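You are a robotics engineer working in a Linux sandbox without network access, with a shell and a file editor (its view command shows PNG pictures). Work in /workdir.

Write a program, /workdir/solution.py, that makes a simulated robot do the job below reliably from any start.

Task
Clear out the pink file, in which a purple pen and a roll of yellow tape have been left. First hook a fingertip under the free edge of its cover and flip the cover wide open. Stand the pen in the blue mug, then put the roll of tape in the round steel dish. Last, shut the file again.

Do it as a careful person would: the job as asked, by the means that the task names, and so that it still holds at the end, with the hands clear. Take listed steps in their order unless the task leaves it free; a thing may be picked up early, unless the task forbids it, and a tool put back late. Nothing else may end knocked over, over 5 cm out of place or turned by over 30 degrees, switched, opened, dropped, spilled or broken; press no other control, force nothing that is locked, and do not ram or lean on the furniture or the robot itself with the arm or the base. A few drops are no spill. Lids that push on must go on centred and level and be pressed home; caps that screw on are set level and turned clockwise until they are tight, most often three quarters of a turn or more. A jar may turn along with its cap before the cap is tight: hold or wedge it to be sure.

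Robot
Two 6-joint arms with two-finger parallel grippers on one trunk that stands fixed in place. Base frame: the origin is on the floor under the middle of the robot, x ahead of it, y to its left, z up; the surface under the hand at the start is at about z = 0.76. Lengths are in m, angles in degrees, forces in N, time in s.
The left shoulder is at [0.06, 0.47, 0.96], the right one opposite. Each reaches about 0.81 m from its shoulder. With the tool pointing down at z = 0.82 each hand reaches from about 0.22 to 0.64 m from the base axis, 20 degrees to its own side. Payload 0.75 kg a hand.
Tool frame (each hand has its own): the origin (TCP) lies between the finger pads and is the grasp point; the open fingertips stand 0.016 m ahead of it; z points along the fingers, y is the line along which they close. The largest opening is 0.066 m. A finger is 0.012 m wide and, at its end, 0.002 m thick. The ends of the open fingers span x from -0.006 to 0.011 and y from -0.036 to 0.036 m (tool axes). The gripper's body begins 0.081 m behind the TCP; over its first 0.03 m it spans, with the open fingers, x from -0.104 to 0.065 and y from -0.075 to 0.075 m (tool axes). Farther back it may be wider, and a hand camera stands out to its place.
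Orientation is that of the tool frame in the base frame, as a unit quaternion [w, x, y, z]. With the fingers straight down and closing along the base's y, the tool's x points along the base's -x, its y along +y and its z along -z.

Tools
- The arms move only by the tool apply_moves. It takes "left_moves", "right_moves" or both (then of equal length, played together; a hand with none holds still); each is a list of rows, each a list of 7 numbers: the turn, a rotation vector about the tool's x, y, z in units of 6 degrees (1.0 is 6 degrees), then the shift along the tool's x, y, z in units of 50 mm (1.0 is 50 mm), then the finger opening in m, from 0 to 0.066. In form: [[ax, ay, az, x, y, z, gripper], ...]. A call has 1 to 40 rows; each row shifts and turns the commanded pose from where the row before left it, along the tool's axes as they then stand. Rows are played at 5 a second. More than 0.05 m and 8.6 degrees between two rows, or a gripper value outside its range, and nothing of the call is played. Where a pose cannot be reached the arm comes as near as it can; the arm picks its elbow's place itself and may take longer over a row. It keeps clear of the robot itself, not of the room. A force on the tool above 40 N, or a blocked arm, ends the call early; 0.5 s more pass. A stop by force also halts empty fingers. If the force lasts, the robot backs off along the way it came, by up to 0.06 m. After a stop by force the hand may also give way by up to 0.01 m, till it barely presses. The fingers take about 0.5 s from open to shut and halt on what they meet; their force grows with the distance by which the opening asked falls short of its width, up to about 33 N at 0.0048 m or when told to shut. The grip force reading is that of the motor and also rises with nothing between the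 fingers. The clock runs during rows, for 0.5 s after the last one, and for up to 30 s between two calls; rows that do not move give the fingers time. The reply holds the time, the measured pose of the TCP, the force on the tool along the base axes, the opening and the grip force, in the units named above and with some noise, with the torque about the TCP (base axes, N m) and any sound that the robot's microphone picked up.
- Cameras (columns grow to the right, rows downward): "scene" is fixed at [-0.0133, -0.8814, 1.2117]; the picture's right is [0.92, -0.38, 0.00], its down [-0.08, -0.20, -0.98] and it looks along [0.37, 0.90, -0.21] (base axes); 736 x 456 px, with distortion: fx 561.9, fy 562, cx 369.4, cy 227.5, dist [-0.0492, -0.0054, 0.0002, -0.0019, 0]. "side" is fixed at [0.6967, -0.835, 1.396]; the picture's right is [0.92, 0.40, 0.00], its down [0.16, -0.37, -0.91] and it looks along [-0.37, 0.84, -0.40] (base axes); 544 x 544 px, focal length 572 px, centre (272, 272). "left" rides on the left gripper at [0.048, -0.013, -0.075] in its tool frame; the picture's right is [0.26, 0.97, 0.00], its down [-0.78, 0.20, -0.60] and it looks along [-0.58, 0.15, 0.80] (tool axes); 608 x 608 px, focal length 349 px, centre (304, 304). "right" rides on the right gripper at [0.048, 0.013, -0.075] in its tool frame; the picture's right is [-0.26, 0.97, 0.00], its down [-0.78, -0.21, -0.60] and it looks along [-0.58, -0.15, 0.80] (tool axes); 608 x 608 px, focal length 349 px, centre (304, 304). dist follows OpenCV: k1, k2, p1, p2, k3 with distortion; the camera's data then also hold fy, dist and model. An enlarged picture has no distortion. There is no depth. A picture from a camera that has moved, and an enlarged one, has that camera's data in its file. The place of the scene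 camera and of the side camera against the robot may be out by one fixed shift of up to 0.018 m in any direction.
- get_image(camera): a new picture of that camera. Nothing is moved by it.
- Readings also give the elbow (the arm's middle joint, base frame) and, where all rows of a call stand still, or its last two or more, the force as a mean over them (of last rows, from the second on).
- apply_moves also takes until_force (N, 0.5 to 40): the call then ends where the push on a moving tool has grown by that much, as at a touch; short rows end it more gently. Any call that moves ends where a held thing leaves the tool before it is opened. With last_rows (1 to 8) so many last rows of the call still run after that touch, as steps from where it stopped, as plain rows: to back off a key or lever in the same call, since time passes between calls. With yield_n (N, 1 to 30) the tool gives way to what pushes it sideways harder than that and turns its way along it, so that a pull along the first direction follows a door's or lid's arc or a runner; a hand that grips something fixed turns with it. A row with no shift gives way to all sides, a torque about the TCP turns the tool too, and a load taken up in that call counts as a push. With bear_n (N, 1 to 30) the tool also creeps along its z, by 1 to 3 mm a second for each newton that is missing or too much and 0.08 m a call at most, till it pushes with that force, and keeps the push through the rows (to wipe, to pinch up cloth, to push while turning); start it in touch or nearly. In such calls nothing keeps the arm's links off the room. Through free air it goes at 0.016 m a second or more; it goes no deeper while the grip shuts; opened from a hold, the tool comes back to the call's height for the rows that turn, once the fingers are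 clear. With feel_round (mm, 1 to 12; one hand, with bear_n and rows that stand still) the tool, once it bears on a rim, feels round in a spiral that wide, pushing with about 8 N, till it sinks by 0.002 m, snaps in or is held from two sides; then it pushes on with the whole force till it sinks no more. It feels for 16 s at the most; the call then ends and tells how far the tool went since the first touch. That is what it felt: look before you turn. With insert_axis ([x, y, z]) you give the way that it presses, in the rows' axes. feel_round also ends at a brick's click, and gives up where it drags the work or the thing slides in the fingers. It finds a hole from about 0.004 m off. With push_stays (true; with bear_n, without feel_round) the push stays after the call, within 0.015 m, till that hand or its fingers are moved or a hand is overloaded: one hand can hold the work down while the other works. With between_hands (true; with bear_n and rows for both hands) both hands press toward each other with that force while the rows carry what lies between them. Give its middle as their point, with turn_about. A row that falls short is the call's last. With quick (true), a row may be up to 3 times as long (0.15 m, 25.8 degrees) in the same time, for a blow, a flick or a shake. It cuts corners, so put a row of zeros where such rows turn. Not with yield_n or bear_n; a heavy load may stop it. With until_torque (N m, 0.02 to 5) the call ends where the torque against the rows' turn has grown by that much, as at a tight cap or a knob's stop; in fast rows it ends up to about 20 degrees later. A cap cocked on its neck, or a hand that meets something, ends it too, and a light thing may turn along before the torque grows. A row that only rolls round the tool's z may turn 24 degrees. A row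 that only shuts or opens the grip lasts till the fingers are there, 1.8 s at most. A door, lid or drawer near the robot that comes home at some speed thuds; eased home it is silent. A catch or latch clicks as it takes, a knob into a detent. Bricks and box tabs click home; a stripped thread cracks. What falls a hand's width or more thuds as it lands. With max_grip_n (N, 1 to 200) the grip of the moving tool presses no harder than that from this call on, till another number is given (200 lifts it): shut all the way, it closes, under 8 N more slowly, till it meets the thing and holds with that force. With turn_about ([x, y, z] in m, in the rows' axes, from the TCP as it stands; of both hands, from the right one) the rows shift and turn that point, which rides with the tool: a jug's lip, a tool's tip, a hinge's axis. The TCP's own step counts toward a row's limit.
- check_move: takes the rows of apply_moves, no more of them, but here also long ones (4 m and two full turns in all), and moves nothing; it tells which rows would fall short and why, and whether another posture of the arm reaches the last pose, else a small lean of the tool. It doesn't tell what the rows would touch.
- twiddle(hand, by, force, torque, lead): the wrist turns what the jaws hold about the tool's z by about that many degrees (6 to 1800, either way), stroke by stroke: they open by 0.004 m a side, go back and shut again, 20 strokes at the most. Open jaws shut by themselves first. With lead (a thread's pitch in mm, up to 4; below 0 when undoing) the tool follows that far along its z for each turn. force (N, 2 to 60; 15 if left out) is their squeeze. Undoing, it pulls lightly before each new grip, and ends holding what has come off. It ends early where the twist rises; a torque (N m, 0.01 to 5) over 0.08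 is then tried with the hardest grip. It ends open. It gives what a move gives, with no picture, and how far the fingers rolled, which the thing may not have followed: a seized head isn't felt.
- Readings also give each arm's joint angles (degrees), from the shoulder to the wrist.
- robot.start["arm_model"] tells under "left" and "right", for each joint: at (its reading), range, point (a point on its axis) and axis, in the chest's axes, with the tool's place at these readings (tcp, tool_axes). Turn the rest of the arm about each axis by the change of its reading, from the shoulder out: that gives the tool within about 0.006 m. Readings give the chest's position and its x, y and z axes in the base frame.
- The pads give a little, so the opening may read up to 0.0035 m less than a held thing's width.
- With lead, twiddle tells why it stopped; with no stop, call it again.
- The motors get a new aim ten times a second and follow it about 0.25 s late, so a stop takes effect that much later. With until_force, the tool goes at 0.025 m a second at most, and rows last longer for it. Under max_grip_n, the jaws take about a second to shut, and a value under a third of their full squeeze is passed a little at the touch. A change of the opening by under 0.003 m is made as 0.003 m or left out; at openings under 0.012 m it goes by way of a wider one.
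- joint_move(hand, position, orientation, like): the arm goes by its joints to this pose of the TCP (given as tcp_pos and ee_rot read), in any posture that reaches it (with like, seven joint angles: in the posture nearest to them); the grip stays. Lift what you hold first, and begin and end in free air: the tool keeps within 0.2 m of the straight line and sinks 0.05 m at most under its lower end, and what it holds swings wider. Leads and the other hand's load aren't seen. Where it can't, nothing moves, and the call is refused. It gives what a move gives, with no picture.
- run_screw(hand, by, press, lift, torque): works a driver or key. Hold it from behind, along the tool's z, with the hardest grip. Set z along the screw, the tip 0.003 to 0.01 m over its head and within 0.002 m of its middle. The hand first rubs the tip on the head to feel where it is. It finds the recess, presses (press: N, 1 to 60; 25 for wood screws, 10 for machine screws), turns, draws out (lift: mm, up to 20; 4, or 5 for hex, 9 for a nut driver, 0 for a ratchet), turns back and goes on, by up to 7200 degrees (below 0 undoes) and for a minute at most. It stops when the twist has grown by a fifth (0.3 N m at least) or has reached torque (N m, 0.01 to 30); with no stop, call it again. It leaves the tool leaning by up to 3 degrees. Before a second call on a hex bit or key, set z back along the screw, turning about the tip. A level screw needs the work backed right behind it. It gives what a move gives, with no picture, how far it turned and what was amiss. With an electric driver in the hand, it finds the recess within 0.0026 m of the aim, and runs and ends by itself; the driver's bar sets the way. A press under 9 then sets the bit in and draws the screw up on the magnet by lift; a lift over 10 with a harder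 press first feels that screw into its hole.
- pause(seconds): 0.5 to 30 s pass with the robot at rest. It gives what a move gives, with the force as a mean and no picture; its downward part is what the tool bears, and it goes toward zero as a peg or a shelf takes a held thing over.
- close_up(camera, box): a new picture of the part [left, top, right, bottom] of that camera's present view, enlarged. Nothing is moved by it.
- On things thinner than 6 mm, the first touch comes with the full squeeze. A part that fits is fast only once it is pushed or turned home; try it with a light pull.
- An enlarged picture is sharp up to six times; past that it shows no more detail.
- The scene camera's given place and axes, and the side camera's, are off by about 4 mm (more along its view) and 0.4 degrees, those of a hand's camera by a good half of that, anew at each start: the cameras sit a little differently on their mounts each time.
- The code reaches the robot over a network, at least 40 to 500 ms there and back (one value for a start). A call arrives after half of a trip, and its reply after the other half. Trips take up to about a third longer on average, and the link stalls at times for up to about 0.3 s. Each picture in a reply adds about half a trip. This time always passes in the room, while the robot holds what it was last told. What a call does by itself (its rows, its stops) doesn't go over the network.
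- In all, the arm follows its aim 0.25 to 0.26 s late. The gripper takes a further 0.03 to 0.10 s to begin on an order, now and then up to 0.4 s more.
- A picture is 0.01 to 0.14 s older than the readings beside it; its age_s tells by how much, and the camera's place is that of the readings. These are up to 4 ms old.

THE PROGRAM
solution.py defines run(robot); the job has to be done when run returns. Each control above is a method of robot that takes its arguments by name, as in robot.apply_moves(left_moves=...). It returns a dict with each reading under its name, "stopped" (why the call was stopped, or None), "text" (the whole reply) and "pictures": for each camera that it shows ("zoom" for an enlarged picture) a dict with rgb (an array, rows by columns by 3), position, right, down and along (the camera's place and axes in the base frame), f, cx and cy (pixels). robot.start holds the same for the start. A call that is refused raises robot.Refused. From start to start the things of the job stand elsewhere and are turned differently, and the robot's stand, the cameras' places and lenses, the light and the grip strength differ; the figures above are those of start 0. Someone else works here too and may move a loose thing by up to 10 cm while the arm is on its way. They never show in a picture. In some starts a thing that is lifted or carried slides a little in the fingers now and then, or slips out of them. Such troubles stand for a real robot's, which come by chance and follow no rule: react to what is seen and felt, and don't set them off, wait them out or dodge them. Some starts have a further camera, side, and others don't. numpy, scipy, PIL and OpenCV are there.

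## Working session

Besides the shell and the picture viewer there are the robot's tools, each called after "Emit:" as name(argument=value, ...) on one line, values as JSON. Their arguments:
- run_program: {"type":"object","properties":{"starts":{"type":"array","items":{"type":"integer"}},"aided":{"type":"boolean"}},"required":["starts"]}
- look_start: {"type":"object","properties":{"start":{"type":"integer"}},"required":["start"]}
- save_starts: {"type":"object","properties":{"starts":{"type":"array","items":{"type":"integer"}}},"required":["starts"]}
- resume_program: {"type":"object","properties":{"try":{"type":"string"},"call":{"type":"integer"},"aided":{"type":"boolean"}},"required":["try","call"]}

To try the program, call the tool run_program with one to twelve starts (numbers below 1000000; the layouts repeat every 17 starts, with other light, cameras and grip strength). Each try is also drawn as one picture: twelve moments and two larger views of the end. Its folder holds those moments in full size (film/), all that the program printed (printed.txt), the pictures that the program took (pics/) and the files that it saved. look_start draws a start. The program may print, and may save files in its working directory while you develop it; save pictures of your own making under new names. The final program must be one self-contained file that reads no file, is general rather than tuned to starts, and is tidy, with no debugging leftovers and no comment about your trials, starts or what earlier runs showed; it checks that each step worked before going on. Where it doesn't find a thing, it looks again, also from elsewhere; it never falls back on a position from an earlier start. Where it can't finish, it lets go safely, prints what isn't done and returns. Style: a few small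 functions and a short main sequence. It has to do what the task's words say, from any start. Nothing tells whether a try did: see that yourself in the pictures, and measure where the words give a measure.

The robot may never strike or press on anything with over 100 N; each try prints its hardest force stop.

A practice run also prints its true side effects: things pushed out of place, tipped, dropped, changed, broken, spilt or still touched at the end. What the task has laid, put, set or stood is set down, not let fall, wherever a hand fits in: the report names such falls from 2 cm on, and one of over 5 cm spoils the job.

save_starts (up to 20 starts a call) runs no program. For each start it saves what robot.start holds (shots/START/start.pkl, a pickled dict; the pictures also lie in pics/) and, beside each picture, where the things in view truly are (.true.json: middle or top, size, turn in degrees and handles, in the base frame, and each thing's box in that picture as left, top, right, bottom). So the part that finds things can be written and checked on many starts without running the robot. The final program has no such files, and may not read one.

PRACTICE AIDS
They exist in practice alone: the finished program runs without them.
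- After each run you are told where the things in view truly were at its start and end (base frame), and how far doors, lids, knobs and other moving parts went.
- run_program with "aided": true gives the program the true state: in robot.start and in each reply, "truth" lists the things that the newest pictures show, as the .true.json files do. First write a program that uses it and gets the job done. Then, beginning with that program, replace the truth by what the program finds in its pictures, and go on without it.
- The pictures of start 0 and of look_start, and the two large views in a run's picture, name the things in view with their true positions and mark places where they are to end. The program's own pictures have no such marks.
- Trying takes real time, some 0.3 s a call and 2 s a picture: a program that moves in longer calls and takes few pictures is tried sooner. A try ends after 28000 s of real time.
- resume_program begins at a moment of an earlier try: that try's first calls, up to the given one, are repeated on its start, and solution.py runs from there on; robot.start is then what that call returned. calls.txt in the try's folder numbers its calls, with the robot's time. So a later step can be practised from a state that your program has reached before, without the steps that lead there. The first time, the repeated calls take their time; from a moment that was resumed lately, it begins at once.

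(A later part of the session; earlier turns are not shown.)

Emit:
run_program(starts=[40,41,42,44,46,47,48,49,50,51,52,55], aided=true)

```text
start 40: the program ran to its end; ended at 200 s after 121 calls; force stops 0; side effects: none; picture: runs/016_start40/film.png
truly, at the start (base frame, m): file cover middle [0.371, 0.15, 0.807], turned to -14.5 degrees (shut -15.0, open 170.0); mug blue top [0.438, 0.469, 0.767], turned -83.0 degrees; insulating tape middle [0.435, 0.055, 0.785], turned -90.0 degrees; parts dish top [0.412, -0.125, 0.774], turned 0.0 degrees; spiral notebook middle [0.31, -0.41, 0.765], turned 6.0 degrees; mug middle [0.44, 0.451, 0.807], turned -83.0 degrees; lever arch file middle [0.37, 0.15, 0.797], turned -180.0 degrees
truly, at the end (base frame, m): file cover middle [0.371, 0.152, 0.807], turned to -14.5 degrees (shut -15.0, open 170.0); pen middle [0.451, 0.486, 0.834], turned -123.0 degrees; mug blue top [0.438, 0.469, 0.767], turned -83.0 degrees; insulating tape middle [0.411, -0.121, 0.783], turned -85.0 degrees; parts dish top [0.412, -0.125, 0.774], turned 0.0 degrees; mug middle [0.44, 0.451, 0.807], turned -83.0 degrees; spiral notebook middle [0.31, -0.41, 0.765], turned 6.0 degrees
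truly, parts that move: file cover turns from -15 (shut) to 170 (open) degrees: -14.5 at the start, -14.5 to 170 on the way, -14.5 at the end; left monitor power button slides from 0 (shut) to 2 (open) mm: -0 at the start, -0 to -0 on the way, -0 at the end; annunciator reset button slides from 0 (shut) to 4 (open) mm: -0 at the start, -0 to -0 on the way, -0 at the end
All done.

start 41: the program ran to its end; ended at 202 s after 118 calls; force stops 0; side effects: none; picture: runs/016_start41/film.png
truly, at the start (base frame, m): file cover middle [0.371, 0.2, 0.807], turned to -14.5 degrees (shut -15.0, open 170.0); mug blue top [0.345, 0.544, 0.767], turned -159.0 degrees; insulating tape middle [0.435, 0.105, 0.785], turned -90.0 degrees; parts dish top [0.355, -0.119, 0.774], turned -1.0 degrees; lever arch file middle [0.37, 0.2, 0.797], turned -180.0 degrees; spiral notebook middle [0.31, -0.36, 0.765], turned 6.0 degrees; mug middle [0.328, 0.538, 0.807], turned -159.0 degrees
truly, at the end (base frame, m): file cover middle [0.371, 0.203, 0.807], turned to -14.5 degrees (shut -15.0, open 170.0); pen middle [0.339, 0.549, 0.825], turned -38.0 degrees; mug blue top [0.345, 0.544, 0.767], turned -159.0 degrees; insulating tape middle [0.352, -0.117, 0.783], turned -55.0 degrees; parts dish top [0.355, -0.119, 0.774], turned -1.0 degrees; mug middle [0.328, 0.538, 0.807], turned -159.0 degrees; spiral notebook middle [0.31, -0.36, 0.765], turned 6.0 degrees
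truly, parts that move: file cover turns from -15 (shut) to 170 (open) degrees: -14.5 at the start, -14.5 to 170 on the way, -14.5 at the end; left monitor power button slides from 0 (shut) to 2 (open) mm: -0 at the start, -0 to -0 on the way, -0 at the end
All done.

start 42: the program ran to its end; ended at 239 s after 123 calls; force stops 0; side effects: none; picture: runs/016_start42/film.png
truly, at the start (base frame, m): file cover middle [0.371, 0.15, 0.807], turned to -14.5 degrees (shut -15.0, open 170.0); mug blue top [0.38, 0.495, 0.767], turned -31.0 degrees; insulating tape middle [0.435, 0.055, 0.785], turned -90.0 degrees; parts dish top [0.338, -0.183, 0.774], turned 78.0 degrees; spiral notebook middle [0.31, -0.41, 0.765], turned 6.0 degrees; mug middle [0.395, 0.486, 0.807], turned -31.0 degrees; lever arch file middle [0.37, 0.15, 0.797], turned -180.0 degrees
truly, at the end (base frame, m): file cover middle [0.371, 0.153, 0.807], turned to -14.5 degrees (shut -15.0, open 170.0); pen middle [0.394, 0.511, 0.834], turned -130.0 degrees; mug blue top [0.38, 0.495, 0.767], turned -31.0 degrees; insulating tape middle [0.344, -0.181, 0.783], turned -66.0 degrees; parts dish top [0.338, -0.183, 0.774], turned 78.0 degrees; mug middle [0.395, 0.486, 0.807], turned -31.0 degrees; spiral notebook middle [0.31, -0.41, 0.765], turned 6.0 degrees
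truly, parts that move: file cover turns from -15 (shut) to 170 (open) degrees: -14.5 at the start, -14.5 to 170 on the way, -14.5 at the end; left monitor power button slides from 0 (shut) to 2 (open) mm: -0 at the start, -0 to -0 on the way, -0 at the end
All done.

start 44: the program ran to its end; ended at 256 s after 174 calls; force stops 0; side effects: none; picture: runs/016_start44/film.png
truly, at the start (base frame, m): file cover middle [0.371, 0.15, 0.807], turned to -14.5 degrees (shut -15.0, open 170.0); mug blue top [0.418, 0.441, 0.767], turned -2.0 degrees; insulating tape middle [0.435, 0.055, 0.785], turned -90.0 degrees; parts dish top [0.338, -0.176, 0.774], turned -56.0 degrees; spiral notebook middle [0.31, -0.41, 0.765], turned 6.0 degrees; mug middle [0.436, 0.44, 0.807], turned -2.0 degrees; lever arch file middle [0.37, 0.15, 0.797], turned -180.0 degrees
truly, at the end (base frame, m): file cover middle [0.371, 0.152, 0.807], turned to -14.5 degrees (shut -15.0, open 170.0); pen middle [0.421, 0.434, 0.826], turned 84.0 degrees; mug blue top [0.418, 0.441, 0.767], turned -2.0 degrees; insulating tape middle [0.335, -0.174, 0.783], turned -89.0 degrees; parts dish top [0.338, -0.176, 0.774], turned -56.0 degrees; mug middle [0.436, 0.44, 0.807], turned -2.0 degrees; spiral notebook middle [0.31, -0.41, 0.765], turned 6.0 degrees
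truly, parts that move: file cover turns from -15 (shut) to 170 (open) degrees: -14.5 at the start, -14.5 to 170 on the way, -14.5 at the end; left monitor power button slides from 0 (shut) to 2 (open) mm: -0 at the start, -0 to -0 on the way, -0 at the end
Trouble: the pen is not in the hand.
Trouble: the left arm was stopped: stopped in row 7 (left hand): the held thing left the tool; the commanded pose is now the measured one.
All done.

start 46: the program ran to its end; ended at 202 s after 118 calls; force stops 0; side effects: none; picture: runs/016_start46/film.png
truly, at the start (base frame, m): file cover middle [0.371, 0.15, 0.807], turned to -14.5 degrees (shut -15.0, open 170.0); mug blue top [0.319, 0.403, 0.767], turned -30.0 degrees; insulating tape middle [0.435, 0.055, 0.785], turned -90.0 degrees; parts dish top [0.296, -0.139, 0.774], turned 4.0 degrees; spiral notebook middle [0.31, -0.41, 0.765], turned 6.0 degrees; lever arch file middle [0.37, 0.15, 0.797], turned -180.0 degrees; mug middle [0.334, 0.394, 0.807], turned -30.0 degrees
truly, at the end (base frame, m): file cover middle [0.372, 0.153, 0.807], turned to -14.5 degrees (shut -15.0, open 170.0); pen middle [0.308, 0.422, 0.833], turned -68.0 degrees; mug blue top [0.319, 0.403, 0.767], turned -30.0 degrees; insulating tape middle [0.302, -0.136, 0.783], turned -82.0 degrees; parts dish top [0.296, -0.139, 0.774], turned 4.0 degrees; mug middle [0.334, 0.394, 0.807], turned -30.0 degrees; spiral notebook middle [0.31, -0.41, 0.765], turned 6.0 degrees
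truly, parts that move: file cover turns from -15 (shut) to 170 (open) degrees: -14.5 at the start, -14.5 to 170 on the way, -14.5 at the end; left monitor power button slides from 0 (shut) to 2 (open) mm: -0 at the start, -0 to -0 on the way, -0 at the end
All done.

start 47: the program ran to its end; ended at 230 s after 123 calls; force stops 0; side effects: none; picture: runs/016_start47/film.png
truly, at the start (base frame, m): file cover middle [0.371, 0.15, 0.807], turned to -14.5 degrees (shut -15.0, open 170.0); mug blue top [0.362, 0.424, 0.767], turned -92.0 degrees; insulating tape middle [0.435, 0.055, 0.785], turned -90.0 degrees; parts dish top [0.389, -0.171, 0.774], turned -117.0 degrees; mug middle [0.361, 0.406, 0.807], turned -92.0 degrees; spiral notebook middle [0.31, -0.41, 0.765], turned 6.0 degrees; lever arch file middle [0.37, 0.15, 0.797], turned -180.0 degrees
truly, at the end (base frame, m): file cover middle [0.372, 0.152, 0.807], turned to -14.5 degrees (shut -15.0, open 170.0); pen middle [0.367, 0.446, 0.834], turned -107.0 degrees; mug blue top [0.362, 0.424, 0.767], turned -92.0 degrees; insulating tape middle [0.392, -0.169, 0.783], turned -98.0 degrees; parts dish top [0.389, -0.171, 0.774], turned -117.0 degrees; mug middle [0.361, 0.406, 0.807], turned -92.0 degrees; spiral notebook middle [0.31, -0.41, 0.765], turned 6.0 degrees
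truly, parts that move: file cover turns from -15 (shut) to 170 (open) degrees: -14.5 at the start, -14.5 to 170 on the way, -14.5 at the end; left monitor power button slides from 0 (shut) to 2 (open) mm: -0 at the start, -0 to -0 on the way, -0 at the end
All done.

start 48: the program ran to its end; ended at 226 s after 142 calls; force stops 0; side effects: none; picture: runs/016_start48/film.png
truly, at the start (base frame, m): file cover middle [0.371, 0.15, 0.807], turned to -14.5 degrees (shut -15.0, open 170.0); pen middle [0.39, 0.17, 0.781], turned -90.0 degrees; mug blue top [0.453, 0.505, 0.767], turned -169.0 degrees; insulating tape middle [0.435, 0.055, 0.785], turned -90.0 degrees; parts dish top [0.305, -0.172, 0.774], turned 124.0 degrees; spiral notebook middle [0.31, -0.41, 0.765], turned 6.0 degrees; lever arch file middle [0.37, 0.15, 0.797], turned -180.0 degrees; mug middle [0.435, 0.502, 0.807], turned -169.0 degrees
truly, at the end (base frame, m): file cover middle [0.371, 0.152, 0.807], turned to -14.5 degrees (shut -15.0, open 170.0); pen middle [0.442, 0.522, 0.833], turned -56.0 degrees; mug blue top [0.453, 0.505, 0.767], turned -169.0 degrees; insulating tape middle [0.304, -0.17, 0.783], turned -58.0 degrees; parts dish top [0.305, -0.172, 0.774], turned 125.0 degrees; mug middle [0.435, 0.502, 0.807], turned -169.0 degrees; spiral notebook middle [0.31, -0.41, 0.765], turned 6.0 degrees
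truly, parts that move: file cover turns from -15 (shut) to 170 (open) degrees: -14.5 at the start, -14.5 to 170 on the way, -14.5 at the end; left monitor power button slides from 0 (shut) to 2 (open) mm: -0 at the start, -0 to -0 on the way, -0 at the end; annunciator reset button slides from 0 (shut) to 4 (open) mm: -0 at the start, -0 to -0 on the way, -0 at the end
Trouble: the pen is not in the hand.
All done.

start 49: the program ran to its end; ended at 212 s after 148 calls; force stops 0; side effects: none; picture: runs/016_start49/film.png
truly, at the start (base frame, m): file cover middle [0.371, 0.15, 0.807], turned to -14.5 degrees (shut -15.0, open 170.0); mug blue top [0.311, 0.387, 0.767], turned 120.0 degrees; insulating tape middle [0.435, 0.055, 0.785], turned -90.0 degrees; parts dish top [0.421, -0.177, 0.774], turned -56.0 degrees; mug middle [0.302, 0.403, 0.807], turned 120.0 degrees; spiral notebook middle [0.31, -0.41, 0.765], turned 6.0 degrees; lever arch file middle [0.37, 0.15, 0.797], turned -180.0 degrees
truly, at the end (base frame, m): file cover middle [0.598, 0.15, 0.856], turned to 170.0 degrees (shut -15.0, open 170.0); pen middle [0.32, 0.208, 0.78], turned -95.0 degrees; mug blue top [0.311, 0.387, 0.767], turned 120.0 degrees; insulating tape middle [0.433, 0.057, 0.785], turned -91.0 degrees; parts dish top [0.421, -0.177, 0.774], turned -56.0 degrees; mug middle [0.302, 0.403, 0.807], turned 120.0 degrees; spiral notebook middle [0.31, -0.41, 0.765], turned 6.0 degrees
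truly, parts that move: file cover turns from -15 (shut) to 170 (open) degrees: -14.5 at the start, -14.5 to 170 on the way, 170 at the end; left monitor power button slides from 0 (shut) to 2 (open) mm: -0 at the start, -0 to -0 on the way, -0 at the end
Trouble: the pen is not in the hand.
Trouble: the pen is not seen where a hand can take it.
Trouble: the pen is not seen where a hand can take it.
Trouble: the pen is not seen where a hand can take it.
Trouble: the pen is not seen where a hand can take it.
Not done: stand the pen in the mug, put the tape in the dish, shut the file.

start 50: the program ran to its end; ended at 203 s after 123 calls; force stops 0; side effects: none; picture: runs/016_start50/film.png
truly, at the start (base frame, m): file cover middle [0.371, 0.1, 0.807], turned to -14.5 degrees (shut -15.0, open 170.0); mug blue top [0.368, 0.348, 0.767], turned 0.0 degrees; insulating tape middle [0.435, 0.005, 0.785], turned -90.0 degrees; parts dish top [0.294, -0.188, 0.774], turned -163.0 degrees; spiral notebook middle [0.31, -0.46, 0.765], turned 6.0 degrees; mug middle [0.386, 0.348, 0.807], turned 0.0 degrees; lever arch file middle [0.37, 0.1, 0.797], turned -180.0 degrees
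truly, at the end (base frame, m): file cover middle [0.373, 0.105, 0.807], turned to -14.5 degrees (shut -15.0, open 170.0); pen middle [0.369, 0.37, 0.834], turned -98.0 degrees; mug blue top [0.368, 0.348, 0.767], turned 0.0 degrees; insulating tape middle [0.296, -0.188, 0.783], turned -93.0 degrees; parts dish top [0.294, -0.188, 0.774], turned -163.0 degrees; spiral notebook middle [0.31, -0.46, 0.765], turned 6.0 degrees; mug middle [0.386, 0.348, 0.807], turned 0.0 degrees
truly, parts that move: file cover turns from -15 (shut) to 170 (open) degrees: -14.5 at the start, -14.5 to 170 on the way, -14.5 at the end; left monitor power button slides from 0 (shut) to 2 (open) mm: -0 at the start, -0 to -0 on the way, -0 at the end
All done.

start 51: the program ran to its end; ended at 265 s after 176 calls; force stops 0; side effects: none; picture: runs/016_start51/film.png
truly, at the start (base frame, m): file cover middle [0.371, 0.15, 0.807], turned to -14.5 degrees (shut -15.0, open 170.0); mug blue top [0.394, 0.441, 0.767], turned -90.0 degrees; insulating tape middle [0.435, 0.055, 0.785], turned -90.0 degrees; parts dish top [0.372, -0.147, 0.774], turned -147.0 degrees; spiral notebook middle [0.31, -0.41, 0.765], turned 6.0 degrees; mug middle [0.394, 0.423, 0.807], turned -90.0 degrees; lever arch file middle [0.37, 0.15, 0.797], turned -180.0 degrees
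truly, at the end (base frame, m): file cover middle [0.369, 0.153, 0.807], turned to -14.5 degrees (shut -15.0, open 170.0); pen middle [0.392, 0.421, 0.834], turned 86.0 degrees; mug blue top [0.394, 0.441, 0.767], turned -90.0 degrees; insulating tape middle [0.374, -0.142, 0.783], turned -94.0 degrees; parts dish top [0.372, -0.147, 0.774], turned -147.0 degrees; mug middle [0.394, 0.423, 0.807], turned -90.0 degrees; spiral notebook middle [0.31, -0.41, 0.765], turned 6.0 degrees
truly, parts that move: file cover turns from -15 (shut) to 170 (open) degrees: -14.5 at the start, -14.5 to 170 on the way, -14.5 at the end; left monitor power button slides from 0 (shut) to 2 (open) mm: -0 at the start, -0 to -0 on the way, -0 at the end
Trouble: the pen is not in the hand.
Trouble: the right arm was stopped: stopped in row 5 (right hand): the held thing left the tool; the commanded pose is now the measured one.
All done.

start 52: the program ran to its end; ended at 241 s after 146 calls; force stops 0; side effects: none; picture: runs/016_start52/film.png
truly, at the start (base frame, m): file cover middle [0.371, 0.15, 0.807], turned to -14.5 degrees (shut -15.0, open 170.0); mug blue top [0.313, 0.448, 0.767], turned 101.0 degrees; insulating tape middle [0.435, 0.055, 0.785], turned -90.0 degrees; parts dish top [0.263, -0.145, 0.774], turned 22.0 degrees; mug middle [0.31, 0.466, 0.807], turned 101.0 degrees; spiral notebook middle [0.31, -0.41, 0.765], turned 6.0 degrees; monitor middle [0.785, 0.264, 1.014], turned -91.0 degrees
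truly, at the end (base frame, m): file cover middle [0.372, 0.153, 0.807], turned to -14.5 degrees (shut -15.0, open 170.0); pen middle [0.308, 0.469, 0.833], turned -72.0 degrees; mug blue top [0.313, 0.448, 0.767], turned 101.0 degrees; insulating tape middle [0.264, -0.142, 0.783], turned -51.0 degrees; parts dish top [0.263, -0.145, 0.774], turned 22.0 degrees; mug middle [0.31, 0.466, 0.807], turned 101.0 degrees; spiral notebook middle [0.31, -0.41, 0.765], turned 6.0 degrees
truly, parts that move: file cover turns from -15 (shut) to 170 (open) degrees: -14.5 at the start, -14.5 to 170 on the way, -14.5 at the end; left monitor power button slides from 0 (shut) to 2 (open) mm: -0 at the start, -0 to -0 on the way, -0 at the end
Trouble: the tape is not in the hand.
All done.

start 55: the program ran to its end; ended at 199 s after 119 calls; force stops 0; side effects: none; picture: runs/016_start55/film.png
truly, at the start (base frame, m): file cover middle [0.371, 0.15, 0.807], turned to -14.5 degrees (shut -15.0, open 170.0); mug blue top [0.425, 0.447, 0.767], turned 20.0 degrees; insulating tape middle [0.435, 0.055, 0.785], turned -90.0 degrees; parts dish top [0.409, -0.117, 0.774], turned 179.0 degrees; spiral notebook middle [0.31, -0.41, 0.765], turned 6.0 degrees; mug middle [0.442, 0.453, 0.807], turned 20.0 degrees; lever arch file middle [0.37, 0.15, 0.797], turned -180.0 degrees
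truly, at the end (base frame, m): file cover middle [0.372, 0.154, 0.807], turned to -14.5 degrees (shut -15.0, open 170.0); pen middle [0.422, 0.469, 0.833], turned -84.0 degrees; insulating tape middle [0.409, -0.113, 0.783], turned -93.0 degrees; parts dish top [0.409, -0.117, 0.774], turned 179.0 degrees; mug middle [0.442, 0.453, 0.807], turned 20.0 degrees; spiral notebook middle [0.31, -0.41, 0.765], turned 6.0 degrees
truly, parts that move: file cover turns from -15 (shut) to 170 (open) degrees: -14.5 at the start, -14.5 to 170 on the way, -14.5 at the end; left monitor power button slides from 0 (shut) to 2 (open) mm: -0 at the start, -0 to -0 on the way, -0 at the end
All done.
```

```bash
cd /workdir && grep -h sits runs/016_start*/log.txt | tr '\n' ';' ; echo; grep -v -E 'settle|^v[0-9]|ring' runs/016_start49/log.txt | sed -n 1,200p | cut -c1-170 | tail -n 110
```

```text
sits [0.0, 0.44, 0.56, 0.0];sits 0.67;sits [0.0, 0.56, 0.56, 0.0];sits 0.67;sits [0.0, 0.33, 0.56, 0.0];sits 0.67;sits [0.0, 0.44, 0.44, 0.0];sits 0.71;sits [0.0, 0.52, 0.67, 0.0];sits 0.71;sits [0.0, 0.44, 0.56, 0.0];sits 0.67;sits [0.0, 0.67, 0.56, 0.0];sits 0.71;sits [0.0, 0.52, 0.67, 0.0];sits 0.67;sits [0.0, 0.33, 0.44, 0.0];sits 0.71;sits [0.0, 0.52, 0.59, 0.0];sits 0.67;sits [0.0, 0.44, 0.67, 0.0];sits 0.67;
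grip [398.1 204.7 794.9] -91.79 30.0 [  25.7   26.6  114.3   48.7   38.8 -111.7]
look 17 left t=71.7 at [403.  261.6 905.5]
fit left [ 0.   0.6 -0.2] [-1.5  0.1 -0.4] 0.98 6.12
pen 9.88 88.14 763
see pen [397.1 166.  776. ] -91.64
grip [398.2 202.1 794.9] -91.64 30.0 [  25.9   26.7  114.    48.7   38.4 -111.6]
look 18 left t=73.1 at [399.6 231.2 853.7]
fit left [-0.  -0.  -0.1] [-0.1 -0.2  0.2] 0.86 0.18
pen 9.65 91.1 760
see pen [396.8 166.5 776. ] -91.55
grip [397.7 202.6 794.9] -91.55 30.0 [  25.8   26.6  114.2   48.8   38.3 -111.6]
   truth pen [321. 208. 780.] -95.0 54 tcp left [399.5 229.4 852.9] t 74.8
held 0.0 16.9
TROUBLE the pen is not in the hand
look 19 left t=92.0 at [333.5 215.5 957.1]
fit left [-0.  -0.2  0.3] [ 0.9 -0.1  0.3] 0.99 0.5
look 20 left t=94.2 at [ 224.6  413.  1020.5]
fit left [-0.  -0.  -0.1] [-0.2  1.8 -0.3] 0.99 1.76
vessel [318. 382. 855.]
look 21 left t=94.2 at [ 224.5  412.8 1020.3]
purple 0.0
look 22 left t=96.0 at [ 274.8  423.8 1021.8]
purple 0.0
look 23 left t=98.2 at [333.3 214.6 947. ]
fit left [-0.1 -0.  -0.1] [ 0.8 -1.9 -0.1] 0.99 2.46
pen 10.35 84.46 823
see pen [326.6 203.1 776. ] -94.97
look 24 right t=105.6 at [336.7  23.1 907.8]
fit right [-0.  -0.   0.1] [ 3.2 -2.8  1. ] 1.0 1.1
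look 25 right t=107.6 at [383.3  33.8 907.4]
fit right [ 0.   0.1 -0.1] [ 0.3 -0.4 -0.1] 1.0 0.47
pen 10.32 22.91 172
pen 10.85 25.17 205
look 26 right t=109.4 at [266.4  56.3 939.2]
fit right [-0.1 -0.1 -0.1] [-1.  -0.8 -0.7] 0.97 1.33
pen 10.59 84.02 793
see pen [327.4 208.5 776. ] -95.19
TROUBLE the pen is not seen where a hand can take it
look 27 left t=122.5 at [333.5 216.9 959.4]
fit left [ 0.  -0.1 -0.1] [0.4 1.2 0.4] 0.99 0.27
look 28 left t=124.7 at [ 221.8  409.8 1020.7]
fit left [-0.1  0.1  0.1] [-0.5  1.8 -0.9] 0.99 3.43
vessel [318. 382. 855.]
look 29 left t=124.7 at [ 221.3  409.8 1019.9]
purple 0.0
look 30 left t=126.5 at [ 273.5  424.  1022.3]
purple 0.0
look 31 left t=128.7 at [332.  214.7 945.2]
fit left [-0.1 -0.  -0.2] [ 0.9 -1.8  0.2] 0.99 2.45
pen 10.68 84.56 827
see pen [326.  203.1 776. ] -95.19
look 32 right t=136.1 at [338.1  22.8 906.8]
fit right [ 0.1 -0.   0.2] [ 1.  -0.8  0.4] 0.99 0.64
look 33 right t=138.1 at [383.9  33.5 907.7]
fit right [-0.   0.1 -0.1] [ 0.6 -0.6 -0.2] 0.98 0.49
pen 9.97 26.33 198
pen 10.55 28.16 233
look 34 right t=139.9 at [265.1  57.5 937.6]
fit right [-0.1 -0.1 -0.1] [-1.2 -0.8 -0. ] 0.99 1.42
pen 10.41 83.93 797
see pen [326.8 208.5 776. ] -95.19
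TROUBLE the pen is not seen where a hand can take it
look 35 left t=153.1 at [333.1 218.4 960.6]
fit left [ 0. -0. -0.] [ 0.4  1.1 -0.2] 0.99 0.08
look 36 left t=155.3 at [ 225.3  411.7 1018.5]
fit left [-0.   0.1  0.1] [-0.6  2.  -0.4] 0.99 2.6
vessel [318. 381. 855.]
look 37 left t=155.3 at [ 225.3  411.7 1018.2]
purple 0.0
look 38 left t=157.1 at [ 276.4  421.7 1020.7]
purple 0.0
look 39 left t=159.2 at [333.9 215.3 944.6]
fit left [-0.1 -0.  -0.1] [ 0.5 -1.6  0.7] 0.99 1.83
pen 10.77 84.65 823
see pen [326.  202.2 776. ] -95.19
look 40 right t=166.6 at [337.1  23.1 906.6]
fit right [0.1 0.  0.2] [ 0.7 -1.   0.3] 0.99 0.78
look 41 right t=168.7 at [383.6  33.1 906.4]
fit right [-0.   0.1 -0. ] [-0.   0.  -0.5] 1.0 0.25
pen 9.0 24.0 179
pen 10.0 27.0 216
look 42 right t=170.6 at [265.9  56.2 939.5]
fit right [ 0.1 -0.2 -0. ] [-0.6 -0.9  0.5] 0.99 1.44
pen 10.59 84.83 795
see pen [326.9 208.  776. ] -95.19
TROUBLE the pen is not seen where a hand can take it
look 43 left t=183.7 at [333.5 215.  959.2]
fit left [ 0.1  0.  -0.2] [ 0.9  1.8 -0.1] 0.99 0.13
look 44 left t=185.9 at [ 226.2  410.2 1018.7]
fit left [-0.1 -0.   0.1] [-0.6  1.6 -0.3] 0.99 2.45
vessel [318. 381. 855.]
look 45 left t=185.9 at [ 226.2  410.  1018.6]
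purple 0.0
look 46 left t=187.7 at [ 275.   421.6 1020. ]
purple 0.0
look 47 left t=189.9 at [332.4 214.3 942.9]
fit left [ 0.   0.1 -0.1] [ 0.9 -1.8  0. ] 0.98 2.7
pen 10.68 84.56 836
see pen [325.5 202.1 776. ] -95.19
look 48 right t=197.4 at [338.4  23.2 906.4]
fit right [-0.   0.   0.3] [ 0.1 -1.3 -0.2] 0.99 1.04
look 49 right t=199.4 at [383.   34.7 905.7]
fit right [ 0.1  0.  -0.2] [ 1.  -0.6  0.5] 0.99 1.37
pen 9.72 26.49 210
pen 10.0 29.0 242
look 50 right t=201.4 at [263.4  56.9 940.6]
fit right [-0.2 -0.  -0.1] [-0.4 -0.8 -1.3] 0.98 1.68
pen 10.47 84.77 787
see pen [326.1 207.9 776. ] -95.53
TROUBLE the pen is not seen where a hand can take it
```

View /workdir/runs/016_start49/film.png

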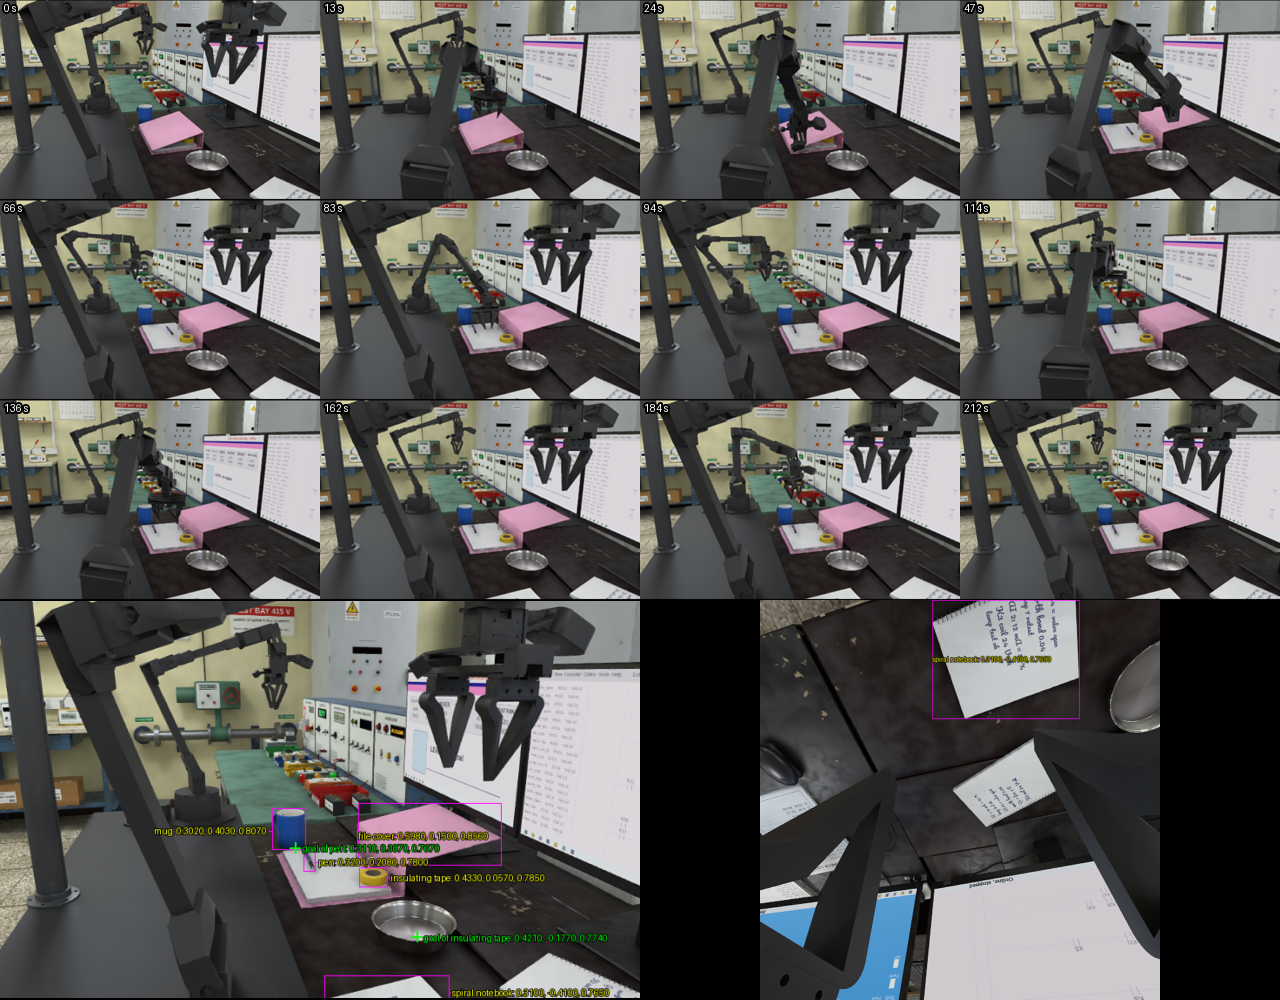

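```bash
cd /workdir && cat dry.py && cat dev/base.py && ls
```

```text
from dbg import *
import dbg
G=vars(dbg);np.set_printoptions(precision=0)
st=pickle.load(open('shots/0/start.pkl','rb'))
LOGS=[]
G['debug']=lambda *a:LOGS.append(a) if a and a[0] in('grip','TROUBLE') else None
G['keep']=lambda *a:0
class Rb:
    class Refused(Exception):pass
    start=st
    def get_image(s,camera):return st
def setj(a,j):
    a.reply=dict(a.reply);a.reply[a.side+'_joint angles']=np.insert(np.degrees(j),2,0);a.aimed=j.copy()
Arm.lead=lambda a,j:(setj(a,j),ROWS.append(a.where()),j)[2]
ROWS=[]
Arm.play=lambda a,steps,**k:setattr(a,'opening',steps[-1][1])
def jump(a,g):
    j=a.solve(g)
    if j is None:raise OutOfReach('jump')
    LOGS.append(('jump',a.side,round(a.where()[2,3],2),round(g[2,3],2)));setj(a,j)
Arm.jump=jump
Arm.look=lambda a:type('V',(),dict(share=lambda s,c,p:W['shut']))()
Arm.find_fingers=lambda a:None
Cell.fit_file=lambda c,a,v:True
def gf(c,v):c.place=np.array(W['file']);return True
Cell.guess_file=gf
G['check_held']=lambda a,i:None
sw=swing
def swing2(c,a):sw(c,a);W['shut']=float(a[-1]<0)
G['swing']=swing2
G['see']=lambda c,v,i:c.file@W[i.name]
Pen.find_vessel=staticmethod(lambda v:W['mug']);Tape.find_vessel=staticmethod(lambda v:W['dish'])
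Pen.is_in=lambda s,v,r:W['n']>0;Tape.is_in=lambda s,v,r:W['n']>1
sd=set_down
def sd2(*a):sd(*a);W['n']+=1
G['set_down']=sd2
def trial(y0,mug,dish,pen=(0.02,0.02,-90),tape=(0.065,-0.095),x0=0.37,yaw=0,show=True):
    global W
    W=dict(file=(x0,y0,np.radians(yaw)),shut=1.,n=0,mug=np.array([*mug,.855]),dish=np.array([*dish,.802]),pen=pose([*pen[:2],PAPER],np.radians(pen[2])*UP),tape=pose([*tape,PAPER]))
    LOGS.clear();out=[];G['print']=lambda s:out.append(s)
    run(Rb())
    ch=[l for l in LOGS if l[0]=='grip']
    if show or len(out)>1:
        print(y0,np.round(mug,2).tolist(),np.round(dish,2).tolist(),sorted(set(out)),[l[1] for l in LOGS if l[0]=='jump'])
        if len(ch)>=6:
            for k in(2,5):print('     ',ch[k][1],round(ch[k][2]),round(ch[k][3]),ch[k][4])
    return out
if __name__=='__main__':
    for y0 in(-0.25,-0.15,0.1,0.15,0.2):
        for mx,my,dx,dy in((0.31,0.247,0.26,-0.267),(0.46,0.345,0.43,-0.333)):
            trial(y0,(mx,y0+my),(dx,y0+dy))
np.set_printoptions(precision=1,suppress=True,linewidth=170)
import sys,pickle
LOG=open("log.txt","w",buffering=1)
def debug(*a):print(file=LOG,*[round(float(x),2) if isinstance(x,(float,np.floating)) else x for x in a])
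def truth(arm,*names):
    return [(t['name'],t.get('now',t.get('centre',t.get('top')))) for t in arm.reply.get('truth',[]) if any(n in t['name'] for n in names)]
NV=[0]
def keep(arm,v):
    NV[0]+=1
    pickle.dump((v.frame,arm.where(),v.rgb.clip(0,255).astype(np.uint8),v.hidden.astype(np.uint8),arm.reply.get('truth')),open(f'v{NV[0]:02d}.pkl','wb'))
    return f"look {NV[0]} {arm.side} t={arm.reply.get('clock')} at {arm.where()[:3,3]*1000}"
LAST={}
_cs=Arm.check_stop
def _check(self):
    for t in self.reply.get('truth',[]) or []:
        if t['name'] in('pen','insulating tape','mug blue','parts dish','lever arch file'):
            p=np.array(t.get('centre',t.get('top')))*1000
            if np.abs(p-LAST.get(t['name'],0)).max()>2.5:
                debug('   truth',t['name'],p,t.get('yaw'),t.get('tilt'),'tcp',self.side,self.where()[:3,3]*1000,'t',self.reply.get('clock'));LAST[t['name']]=p
    if self.reply.get('sound'):debug('   sound',self.reply['sound'])
    _cs(self)
Arm.check_stop=_check
build.py
dbg.py
dev
dev1.py
dev2.py
dry.py
ed.py
lib0.py
mk.py
model.py
mont.py
pics
runs
shots
solution.py
src
st.py
start0
summ.py
t1.py
t10.py
t11.py
t12.py
t13.py
t14.py
t15.py
t16.py
t17.py
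t18.py
t19.py
t2.py
t20.py
t21.py
t22.py
t23.py
t24.py
t25.py
t3.py
t4.py
t5.py
t6.py
t7.py
t8.py
t9.py
tk.py
trk.py
v
```

```bash
cd /workdir && for s in 44 51 52; do echo == $s; grep -v -E 'settle|^v[0-9]|ring|^fit|^look' runs/016_start$s/log.txt | cut -c1-150 | tail -n 48; done
```

```text
== 44
pen 10.0 84.0 642
see pen [328. 234. 776.] -90.0
grip [328.  270.1 794.9] -90.0 30.0 [  19.6   15.9  135.6   63.3   30.7 -122.1]
pen 9.79 89.06 605
see pen [328.1 232.5 776. ] -90.8
grip [328.6 268.6 794.9] -90.8 30.0 [  19.6   16.2  135.    62.6   31.  -121.9]
pen 9.61 91.06 613
see pen [327.7 232.5 776. ] -91.06
grip [328.3 268.6 794.9] -91.06 30.0 [  19.6   16.2  135.    62.4   31.1 -122. ]
held 9.0 19.2
   truth pen [332. 290. 898.] -91.0 34 tcp left [330.2 325.  912.9] t 143.6
held 9.0 19.7
   truth pen [ 416.  439. 1019.] -5.0 44 tcp left [ 388.3  442.8 1046.6] t 148.2
vessel [414. 442. 855.]
   truth pen [415. 444. 963.] 67.0 94 tcp left [407.6 429.1 998.1] t 153.7
held 9.0 19.5
sits [0.0, 0.44, 0.44, 0.0]
   truth pen [417. 443. 865.] 69.0 94 tcp left [409.7 428.4 899.6] t 155.3
   truth pen [417. 443. 844.] 69.0 94 tcp left [410.  427.7 878.4] t 156.7
down [ 1.  -1.3  3.5]
   truth pen [421. 434. 826.] 84.0 108 tcp left [409.7 427.7 878.3] t 158.1
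vessel [414. 443. 855.]
purple 0.09
DONE stand the pen in the mug [365.7 153.   -6.5]
vessel [ 335. -175.  802.]
vessel [ 336. -175.  802.]
see tape [430.  57. 776.] 0.0
grip [411.2  72.  796.1] 54.93 25.0 [57.9 55.4 55.3 -3.2 43.5 -2.5]
see tape [431.  57. 776.] 0.0
grip [412.2  72.  796.1] 54.86 25.0 [57.8 55.6 55.  -3.2 43.7 -2.5]
see tape [431.  58. 776.] 0.0
grip [412.2  73.  796.1] 54.91 25.0 [57.9 55.7 54.7 -3.2 43.9 -2.6]
   truth insulating tape [434.  59. 786.] -82.0 1 tcp right [413.   72.2 799.5] t 196.3
held 14.0 17.7
   truth insulating tape [402.  20. 905.] -82.0 1 tcp right [379.9  33.4 918.4] t 198.6
held 14.0 17.4
   truth insulating tape [ 333. -209.  981.] -89.0 18 tcp right [ 315.3 -189.7  994.3] t 200.6
vessel [ 335. -175.  802.]
   truth insulating tape [ 335. -175.  907.] -90.0 1 tcp right [ 314.9 -159.3  919.7] t 202.3
held 13.8 17.6
sits 0.71
   truth insulating tape [ 334. -175.  808.] -90.0 6 tcp right [ 314.1 -158.6  819.3] t 204.4
   truth insulating tape [ 335. -174.  787.] -90.0 6 tcp right [ 315.6 -158.2  798.9] t 205.8
down [-3.6  0.2  1.3]
   truth insulating tape [ 335. -174.  783.] -89.0 0 tcp right [ 315.9 -157.8  799. ] t 207.2
vessel [ 336. -176.  802.]
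DONE put the tape in the dish [366.5 154.   -7.7]
DONE shut the file [366.3 152.4  -2. ]
== 51
held 8.8 21.9
   truth pen [346. 184. 901.] -95.0 54 tcp left [354.3 217.9 915.2] t 116.0
held 8.8 22.3
   truth pen [ 394.  438. 1020.] -5.0 60 tcp left [ 377.6  442.4 1047.2] t 121.1
vessel [401. 441. 855.]
   truth pen [393. 443. 964.] 62.0 90 tcp left [398.3 428.9 998. ] t 126.7
held 8.8 22.2
sits [0.0, 0.33, 0.44, 0.0]
   truth pen [393. 443. 866.] 69.0 91 tcp left [397.7 428.3 899.8] t 128.5
   truth pen [393. 443. 845.] 76.0 91 tcp left [398.3 428.2 877.8] t 129.9
down [1.1 0.3 3.5]
   truth pen [392. 421. 834.] 86.0 104 tcp left [398.6 428.1 877.2] t 131.3
vessel [402. 442. 855.]
purple 0.1
DONE stand the pen in the mug [371.8 152.7 -17.7]
vessel [ 370. -149.  802.]
see tape [431.  53. 776.] 0.0
grip [412.3  68.1 796.1] 54.66 25.0 [58.7 54.6 56.7 -4.2 41.3  4.4]
see tape [432.  54. 776.] 0.0
grip [413.3  69.1 796.1] 54.64 25.0 [58.8 55.  56.1 -4.2 41.6  4.4]
see tape [432.  54. 776.] 0.0
grip [413.3  69.1 796.1] 54.64 25.0 [58.7 54.9 56.1 -4.2 41.6  4.4]
held 15.6 22.2
   truth insulating tape [417.  59. 785.] -68.0 0 tcp right [397.2  45.4 866.2] t 170.3
TROUBLE the right arm was stopped: stopped in row 5 (right hand): the held thing left the tool; the commanded pose is now the measured one
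vessel [ 369. -149.  802.]
see tape [418.  55. 776.] 0.0
grip [395.3  63.2 795.8] 75.72 15.0 [ 57.9  60.   43.8   2.9  59.7 -20.3]
see tape [417.  55. 776.] 0.0
grip [394.3  63.2 795.8] 75.79 15.0 [ 58.   59.8  44.1   2.9  59.5 -20.3]
see tape [417.  56. 776.] 0.0
grip [394.3  64.1 795.8] 75.85 15.0 [ 58.1  60.   43.6   2.9  59.8 -20.3]
   truth insulating tape [416.  62. 786.] -64.0 1 tcp right [394.   63.8 801.1] t 203.9
held 13.9 22.1
   truth insulating tape [410.  35. 923.] -64.0 1 tcp right [387.1  36.5 938.4] t 206.3
held 13.9 21.8
   truth insulating tape [ 369. -180.  985.] -93.0 9 tcp right [ 350.2 -165.  1000. ] t 208.3
vessel [ 369. -150.  802.]
   truth insulating tape [ 374. -146.  913.] -94.0 2 tcp right [ 354.5 -132.8  929.4] t 210.1
held 13.6 22.3
sits 0.71
   truth insulating tape [ 374. -144.  812.] -95.0 2 tcp right [ 354.2 -129.7  828.6] t 211.8
   truth insulating tape [ 374. -142.  793.] -94.0 2 tcp right [ 354.2 -128.3  807.9] t 213.2
down [1.3 3.6 8.8]
   truth insulating tape [ 374. -142.  783.] -94.0 0 tcp right [ 354.8 -128.4  807.5] t 214.6
vessel [ 369. -150.  802.]
DONE put the tape in the dish [367.8 149.1 -20.8]
DONE shut the file [370.4 147.5 -14.5]
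== 52
held 10.9 16.0
   truth pen [ 314.  446. 1018.] -6.0 25 tcp left [ 288.6  447.2 1046.4] t 90.3
vessel [311. 445. 855.]
   truth pen [315. 447. 963.] -71.0 89 tcp left [307.8 431.4 996.5] t 96.0
held 10.9 16.4
sits [0.0, 0.52, 0.59, 0.0]
   truth pen [315. 446. 864.] -77.0 89 tcp left [308.8 430.9 897.6] t 97.8
   truth pen [316. 445. 844.] -75.0 89 tcp left [309.4 430.4 877.4] t 99.3
down [ 1.8 -1.6  3.3]
   truth pen [308. 469. 833.] -72.0 71 tcp left [308.9 430.9 875.6] t 100.7
vessel [311. 446. 855.]
purple 0.07
DONE stand the pen in the mug [368.  150.3 -13. ]
vessel [ 262. -146.  802.]
vessel [ 263. -146.  802.]
see tape [432.  56. 776.] 0.0
grip [413.3  71.1 796.1] 54.73 25.0 [57.4 55.7 54.6 -1.7 44.1 -1.8]
see tape [433.  56. 776.] 0.0
grip [414.3  71.1 796.1] 54.66 25.0 [57.4 55.8 54.4 -1.7 44.3 -1.8]
   truth insulating tape [431.  59. 785.] -91.0 0 tcp right [395.9  49.4 849.8] t 131.2
see tape [421.  62. 776.] 0.0
grip [402.   76.7 796.1] 55.84 25.0 [58.6 55.2 55.3 -1.7 43.8 -1.7]
   truth insulating tape [351.  99. 785.] -84.0 0 tcp right [397.6  50.2 847.4] t 134.3
   truth insulating tape [349. 102. 786.] -82.0 0 tcp right [402.   76.1 798.2] t 138.8
held 0.0 19.2
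TROUBLE the tape is not in the hand
vessel [ 263. -146.  802.]
see tape [348. 102. 776.] 0.0
grip [327.2 114.1 796.1] 63.27 25.0 [66.1 54.7 56.6 -1.7 43.  -1.9]
see tape [348. 102. 776.] 0.0
grip [327.2 114.1 796.1] 63.27 25.0 [66.1 54.6 56.6 -1.7 43.1 -1.9]
see tape [348. 102. 776.] 0.0
grip [327.2 114.1 796.1] 63.27 25.0 [66.1 54.6 56.6 -1.6 43.1 -1.9]
   truth insulating tape [349. 107. 786.] -76.0 0 tcp right [328.8 115.4 797.5] t 178.3
held 14.7 16.9
   truth insulating tape [327.  61. 904.] -76.0 1 tcp right [306.7  69.  915.7] t 180.6
held 14.7 16.7
   truth insulating tape [ 268. -179.  982.] -79.0 19 tcp right [ 249.9 -165.8  992.1] t 182.6
vessel [ 263. -146.  802.]
   truth insulating tape [ 264. -142.  905.] -51.0 0 tcp right [ 239.4 -143.1  915.8] t 185.3
held 14.4 17.3
sits 0.67
   truth insulating tape [ 264. -142.  805.] -51.0 1 tcp right [ 238.7 -142.5  816.1] t 187.3
   truth insulating tape [ 264. -141.  785.] -51.0 1 tcp right [ 238.7 -141.9  795.7] t 188.8
down [-1.2 -0.1  0.2]
vessel [ 263. -147.  802.]
DONE put the tape in the dish [370.2 152.  -13.7]
DONE shut the file [373.  151.1 -15.2]
```

```bash
cd /workdir && for s in 44 48 51; do echo == $s; grep -E 'truth pen|TROUBLE|held|sound' runs/016_start$s/log.txt | cut -c1-150 | head -n 14; done; grep -h -B3 TROUBLE runs/01[345]_start*/log.txt | grep 'truth' | cut -c1-120; cat dbg.py
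```

```text
== 44
   truth pen [390. 172. 781.] -91.0 0 tcp right [ 300.  -496.7 1152.4] t 55.9
   truth pen [326. 159. 782.] -92.0 36 tcp left [391.  238.  850.8] t 72.6
held 0.0 24.2
TROUBLE the pen is not in the hand
held 9.0 19.9
   truth pen [330. 234. 782.] -91.0 36 tcp left [329.2 253.3 915.4] t 111.2
TROUBLE the left arm was stopped: stopped in row 7 (left hand): the held thing left the tool; the commanded pose is now the measured one
held 9.0 19.2
   truth pen [332. 290. 898.] -91.0 34 tcp left [330.2 325.  912.9] t 143.6
held 9.0 19.7
   truth pen [ 416.  439. 1019.] -5.0 44 tcp left [ 388.3  442.8 1046.6] t 148.2
   truth pen [415. 444. 963.] 67.0 94 tcp left [407.6 429.1 998.1] t 153.7
held 9.0 19.5
   truth pen [417. 443. 865.] 69.0 94 tcp left [409.7 428.4 899.6] t 155.3
== 48
   truth pen [390. 170. 781.] -90.0 0 tcp left [303.7 213.6 977.7] t 2.4
   truth pen [385. 172. 780.] -91.0 50 tcp left [393.1 236.5 853. ] t 72.6
   truth pen [329. 170. 782.] -93.0 108 tcp left [393.6 236.8 851.2] t 74.3
   truth pen [339. 169. 781.] -93.0 179 tcp left [383.  202.6 794.6] t 79.8
held 0.0 3.0
TROUBLE the pen is not in the hand
   truth pen [335. 169. 781.] -92.0 179 tcp left [387.3 203.9 795.1] t 81.1
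held 10.8 17.3
   truth pen [340. 225. 898.] -91.0 173 tcp left [340.2 259.1 915. ] t 112.8
held 10.8 17.4
   truth pen [ 450.  503. 1019.] 6.0 154 tcp left [ 426.5  501.1 1047.8] t 118.2
   truth pen [452. 501. 964.] -13.0 90 tcp left [449.9 485.5 996.6] t 123.6
held 10.8 17.8
   truth pen [453. 501. 866.] -11.0 90 tcp left [450.3 485.2 899.4] t 125.3
== 51
   truth pen [389. 172. 781.] -91.0 0 tcp right [ 298.6 -498.5 1149.4] t 60.0
   truth pen [343. 127. 782.] -95.0 90 tcp left [398.  235.1 851.8] t 77.7
held 0.0 17.1
TROUBLE the pen is not in the hand
   truth pen [338. 127. 782.] -95.0 54 tcp left [394.5 205.6 794.9] t 84.1
held 8.8 21.9
   truth pen [346. 184. 901.] -95.0 54 tcp left [354.3 217.9 915.2] t 116.0
held 8.8 22.3
   truth pen [ 394.  438. 1020.] -5.0 60 tcp left [ 377.6  442.4 1047.2] t 121.1
   truth pen [393. 443. 964.] 62.0 90 tcp left [398.3 428.9 998. ] t 126.7
held 8.8 22.2
   truth pen [393. 443. 866.] 69.0 91 tcp left [397.7 428.3 899.8] t 128.5
   truth pen [393. 443. 845.] 76.0 91 tcp left [398.3 428.2 877.8] t 129.9
   truth pen [392. 421. 834.] 86.0 104 tcp left [398.6 428.1 877.2] t 131.3
   truth insulating tape [438. 105. 785.] -91.0 0 tcp left [385.1 261.9 794.5] t 78.9
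   truth lever arch file [375. 201. 797.] 179.0 0 tcp left [385.1 261.9 794.5] t 78.9
   truth lever arch file [ 376. -139.  797.] 178.0 0 tcp right [ 269.4 -269.9  802.1] t 203.9
   truth pen [ 316. -107.  782.] -94.0 54 tcp left [389.5 -92.6 795.3] t 99.8
   truth pen [395. 136. 781.] -91.0 18 tcp left [391.3 186.8 874.2] t 82.2
import numpy as np,cv2,pickle,glob,json,time,sys
from PIL import Image
np.set_printoptions(precision=4,suppress=True,linewidth=170)
exec(''.join(open(f).read() for f in sorted(glob.glob('/workdir/src/*.py'))))
import tk
def debug(*a):print(*a)
def read_pose(r,h):
    w,x,y,z=r[h+'_ee_rot'];return pose(r[h+'_tcp_pos'],Rotation.from_quat([x,y,z,w]).as_matrix())
def hview(c,h,w=0.066):
    v=View(c);s=-1 if h=='left' else 1
    cam=pose([0.048,s*0.013,-0.075],np.column_stack([[-s*0.2588,0.9659,0],[-0.7755,-s*0.2078,-0.596],[-0.5757,-s*0.1543,0.803]]))
    T=v.frame@np.linalg.inv(cam)
    for k in(-1,1):v.hide(carry(T,finger(w,k)))
    v.tool=T;v.cam=cam
    return v
def draw(v,frames,parts,f):
    im=v.rgb.clip(0,255).astype(np.uint8).copy();im[v.hidden>0]=im[v.hidden>0]//2+np.array([0,40,0],np.uint8)
    for fr,col in zip(frames,[(255,0,0),(0,255,0)]):
        for u in v.project(outline_points(v,fr,parts)[0],fr):cv2.circle(im,tuple(np.round(u).astype(int).tolist()),1,col,-1)
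    Image.fromarray(im).save(f)
def kview(f):
    fr,tool,rgb,hid,tr=pickle.load(open(f,'rb'))[:5]
    v=View(dict(rgb=rgb,position=fr[:3,3],right=fr[:3,0],down=fr[:3,1],along=fr[:3,2],f=348.8,cx=304,cy=304))
    v.rgb=rgb.astype(np.float32);v.hidden=hid.astype(np.float32);v.tool=tool;v.truth={t['name']:t for t in tr or []}
    return v
```

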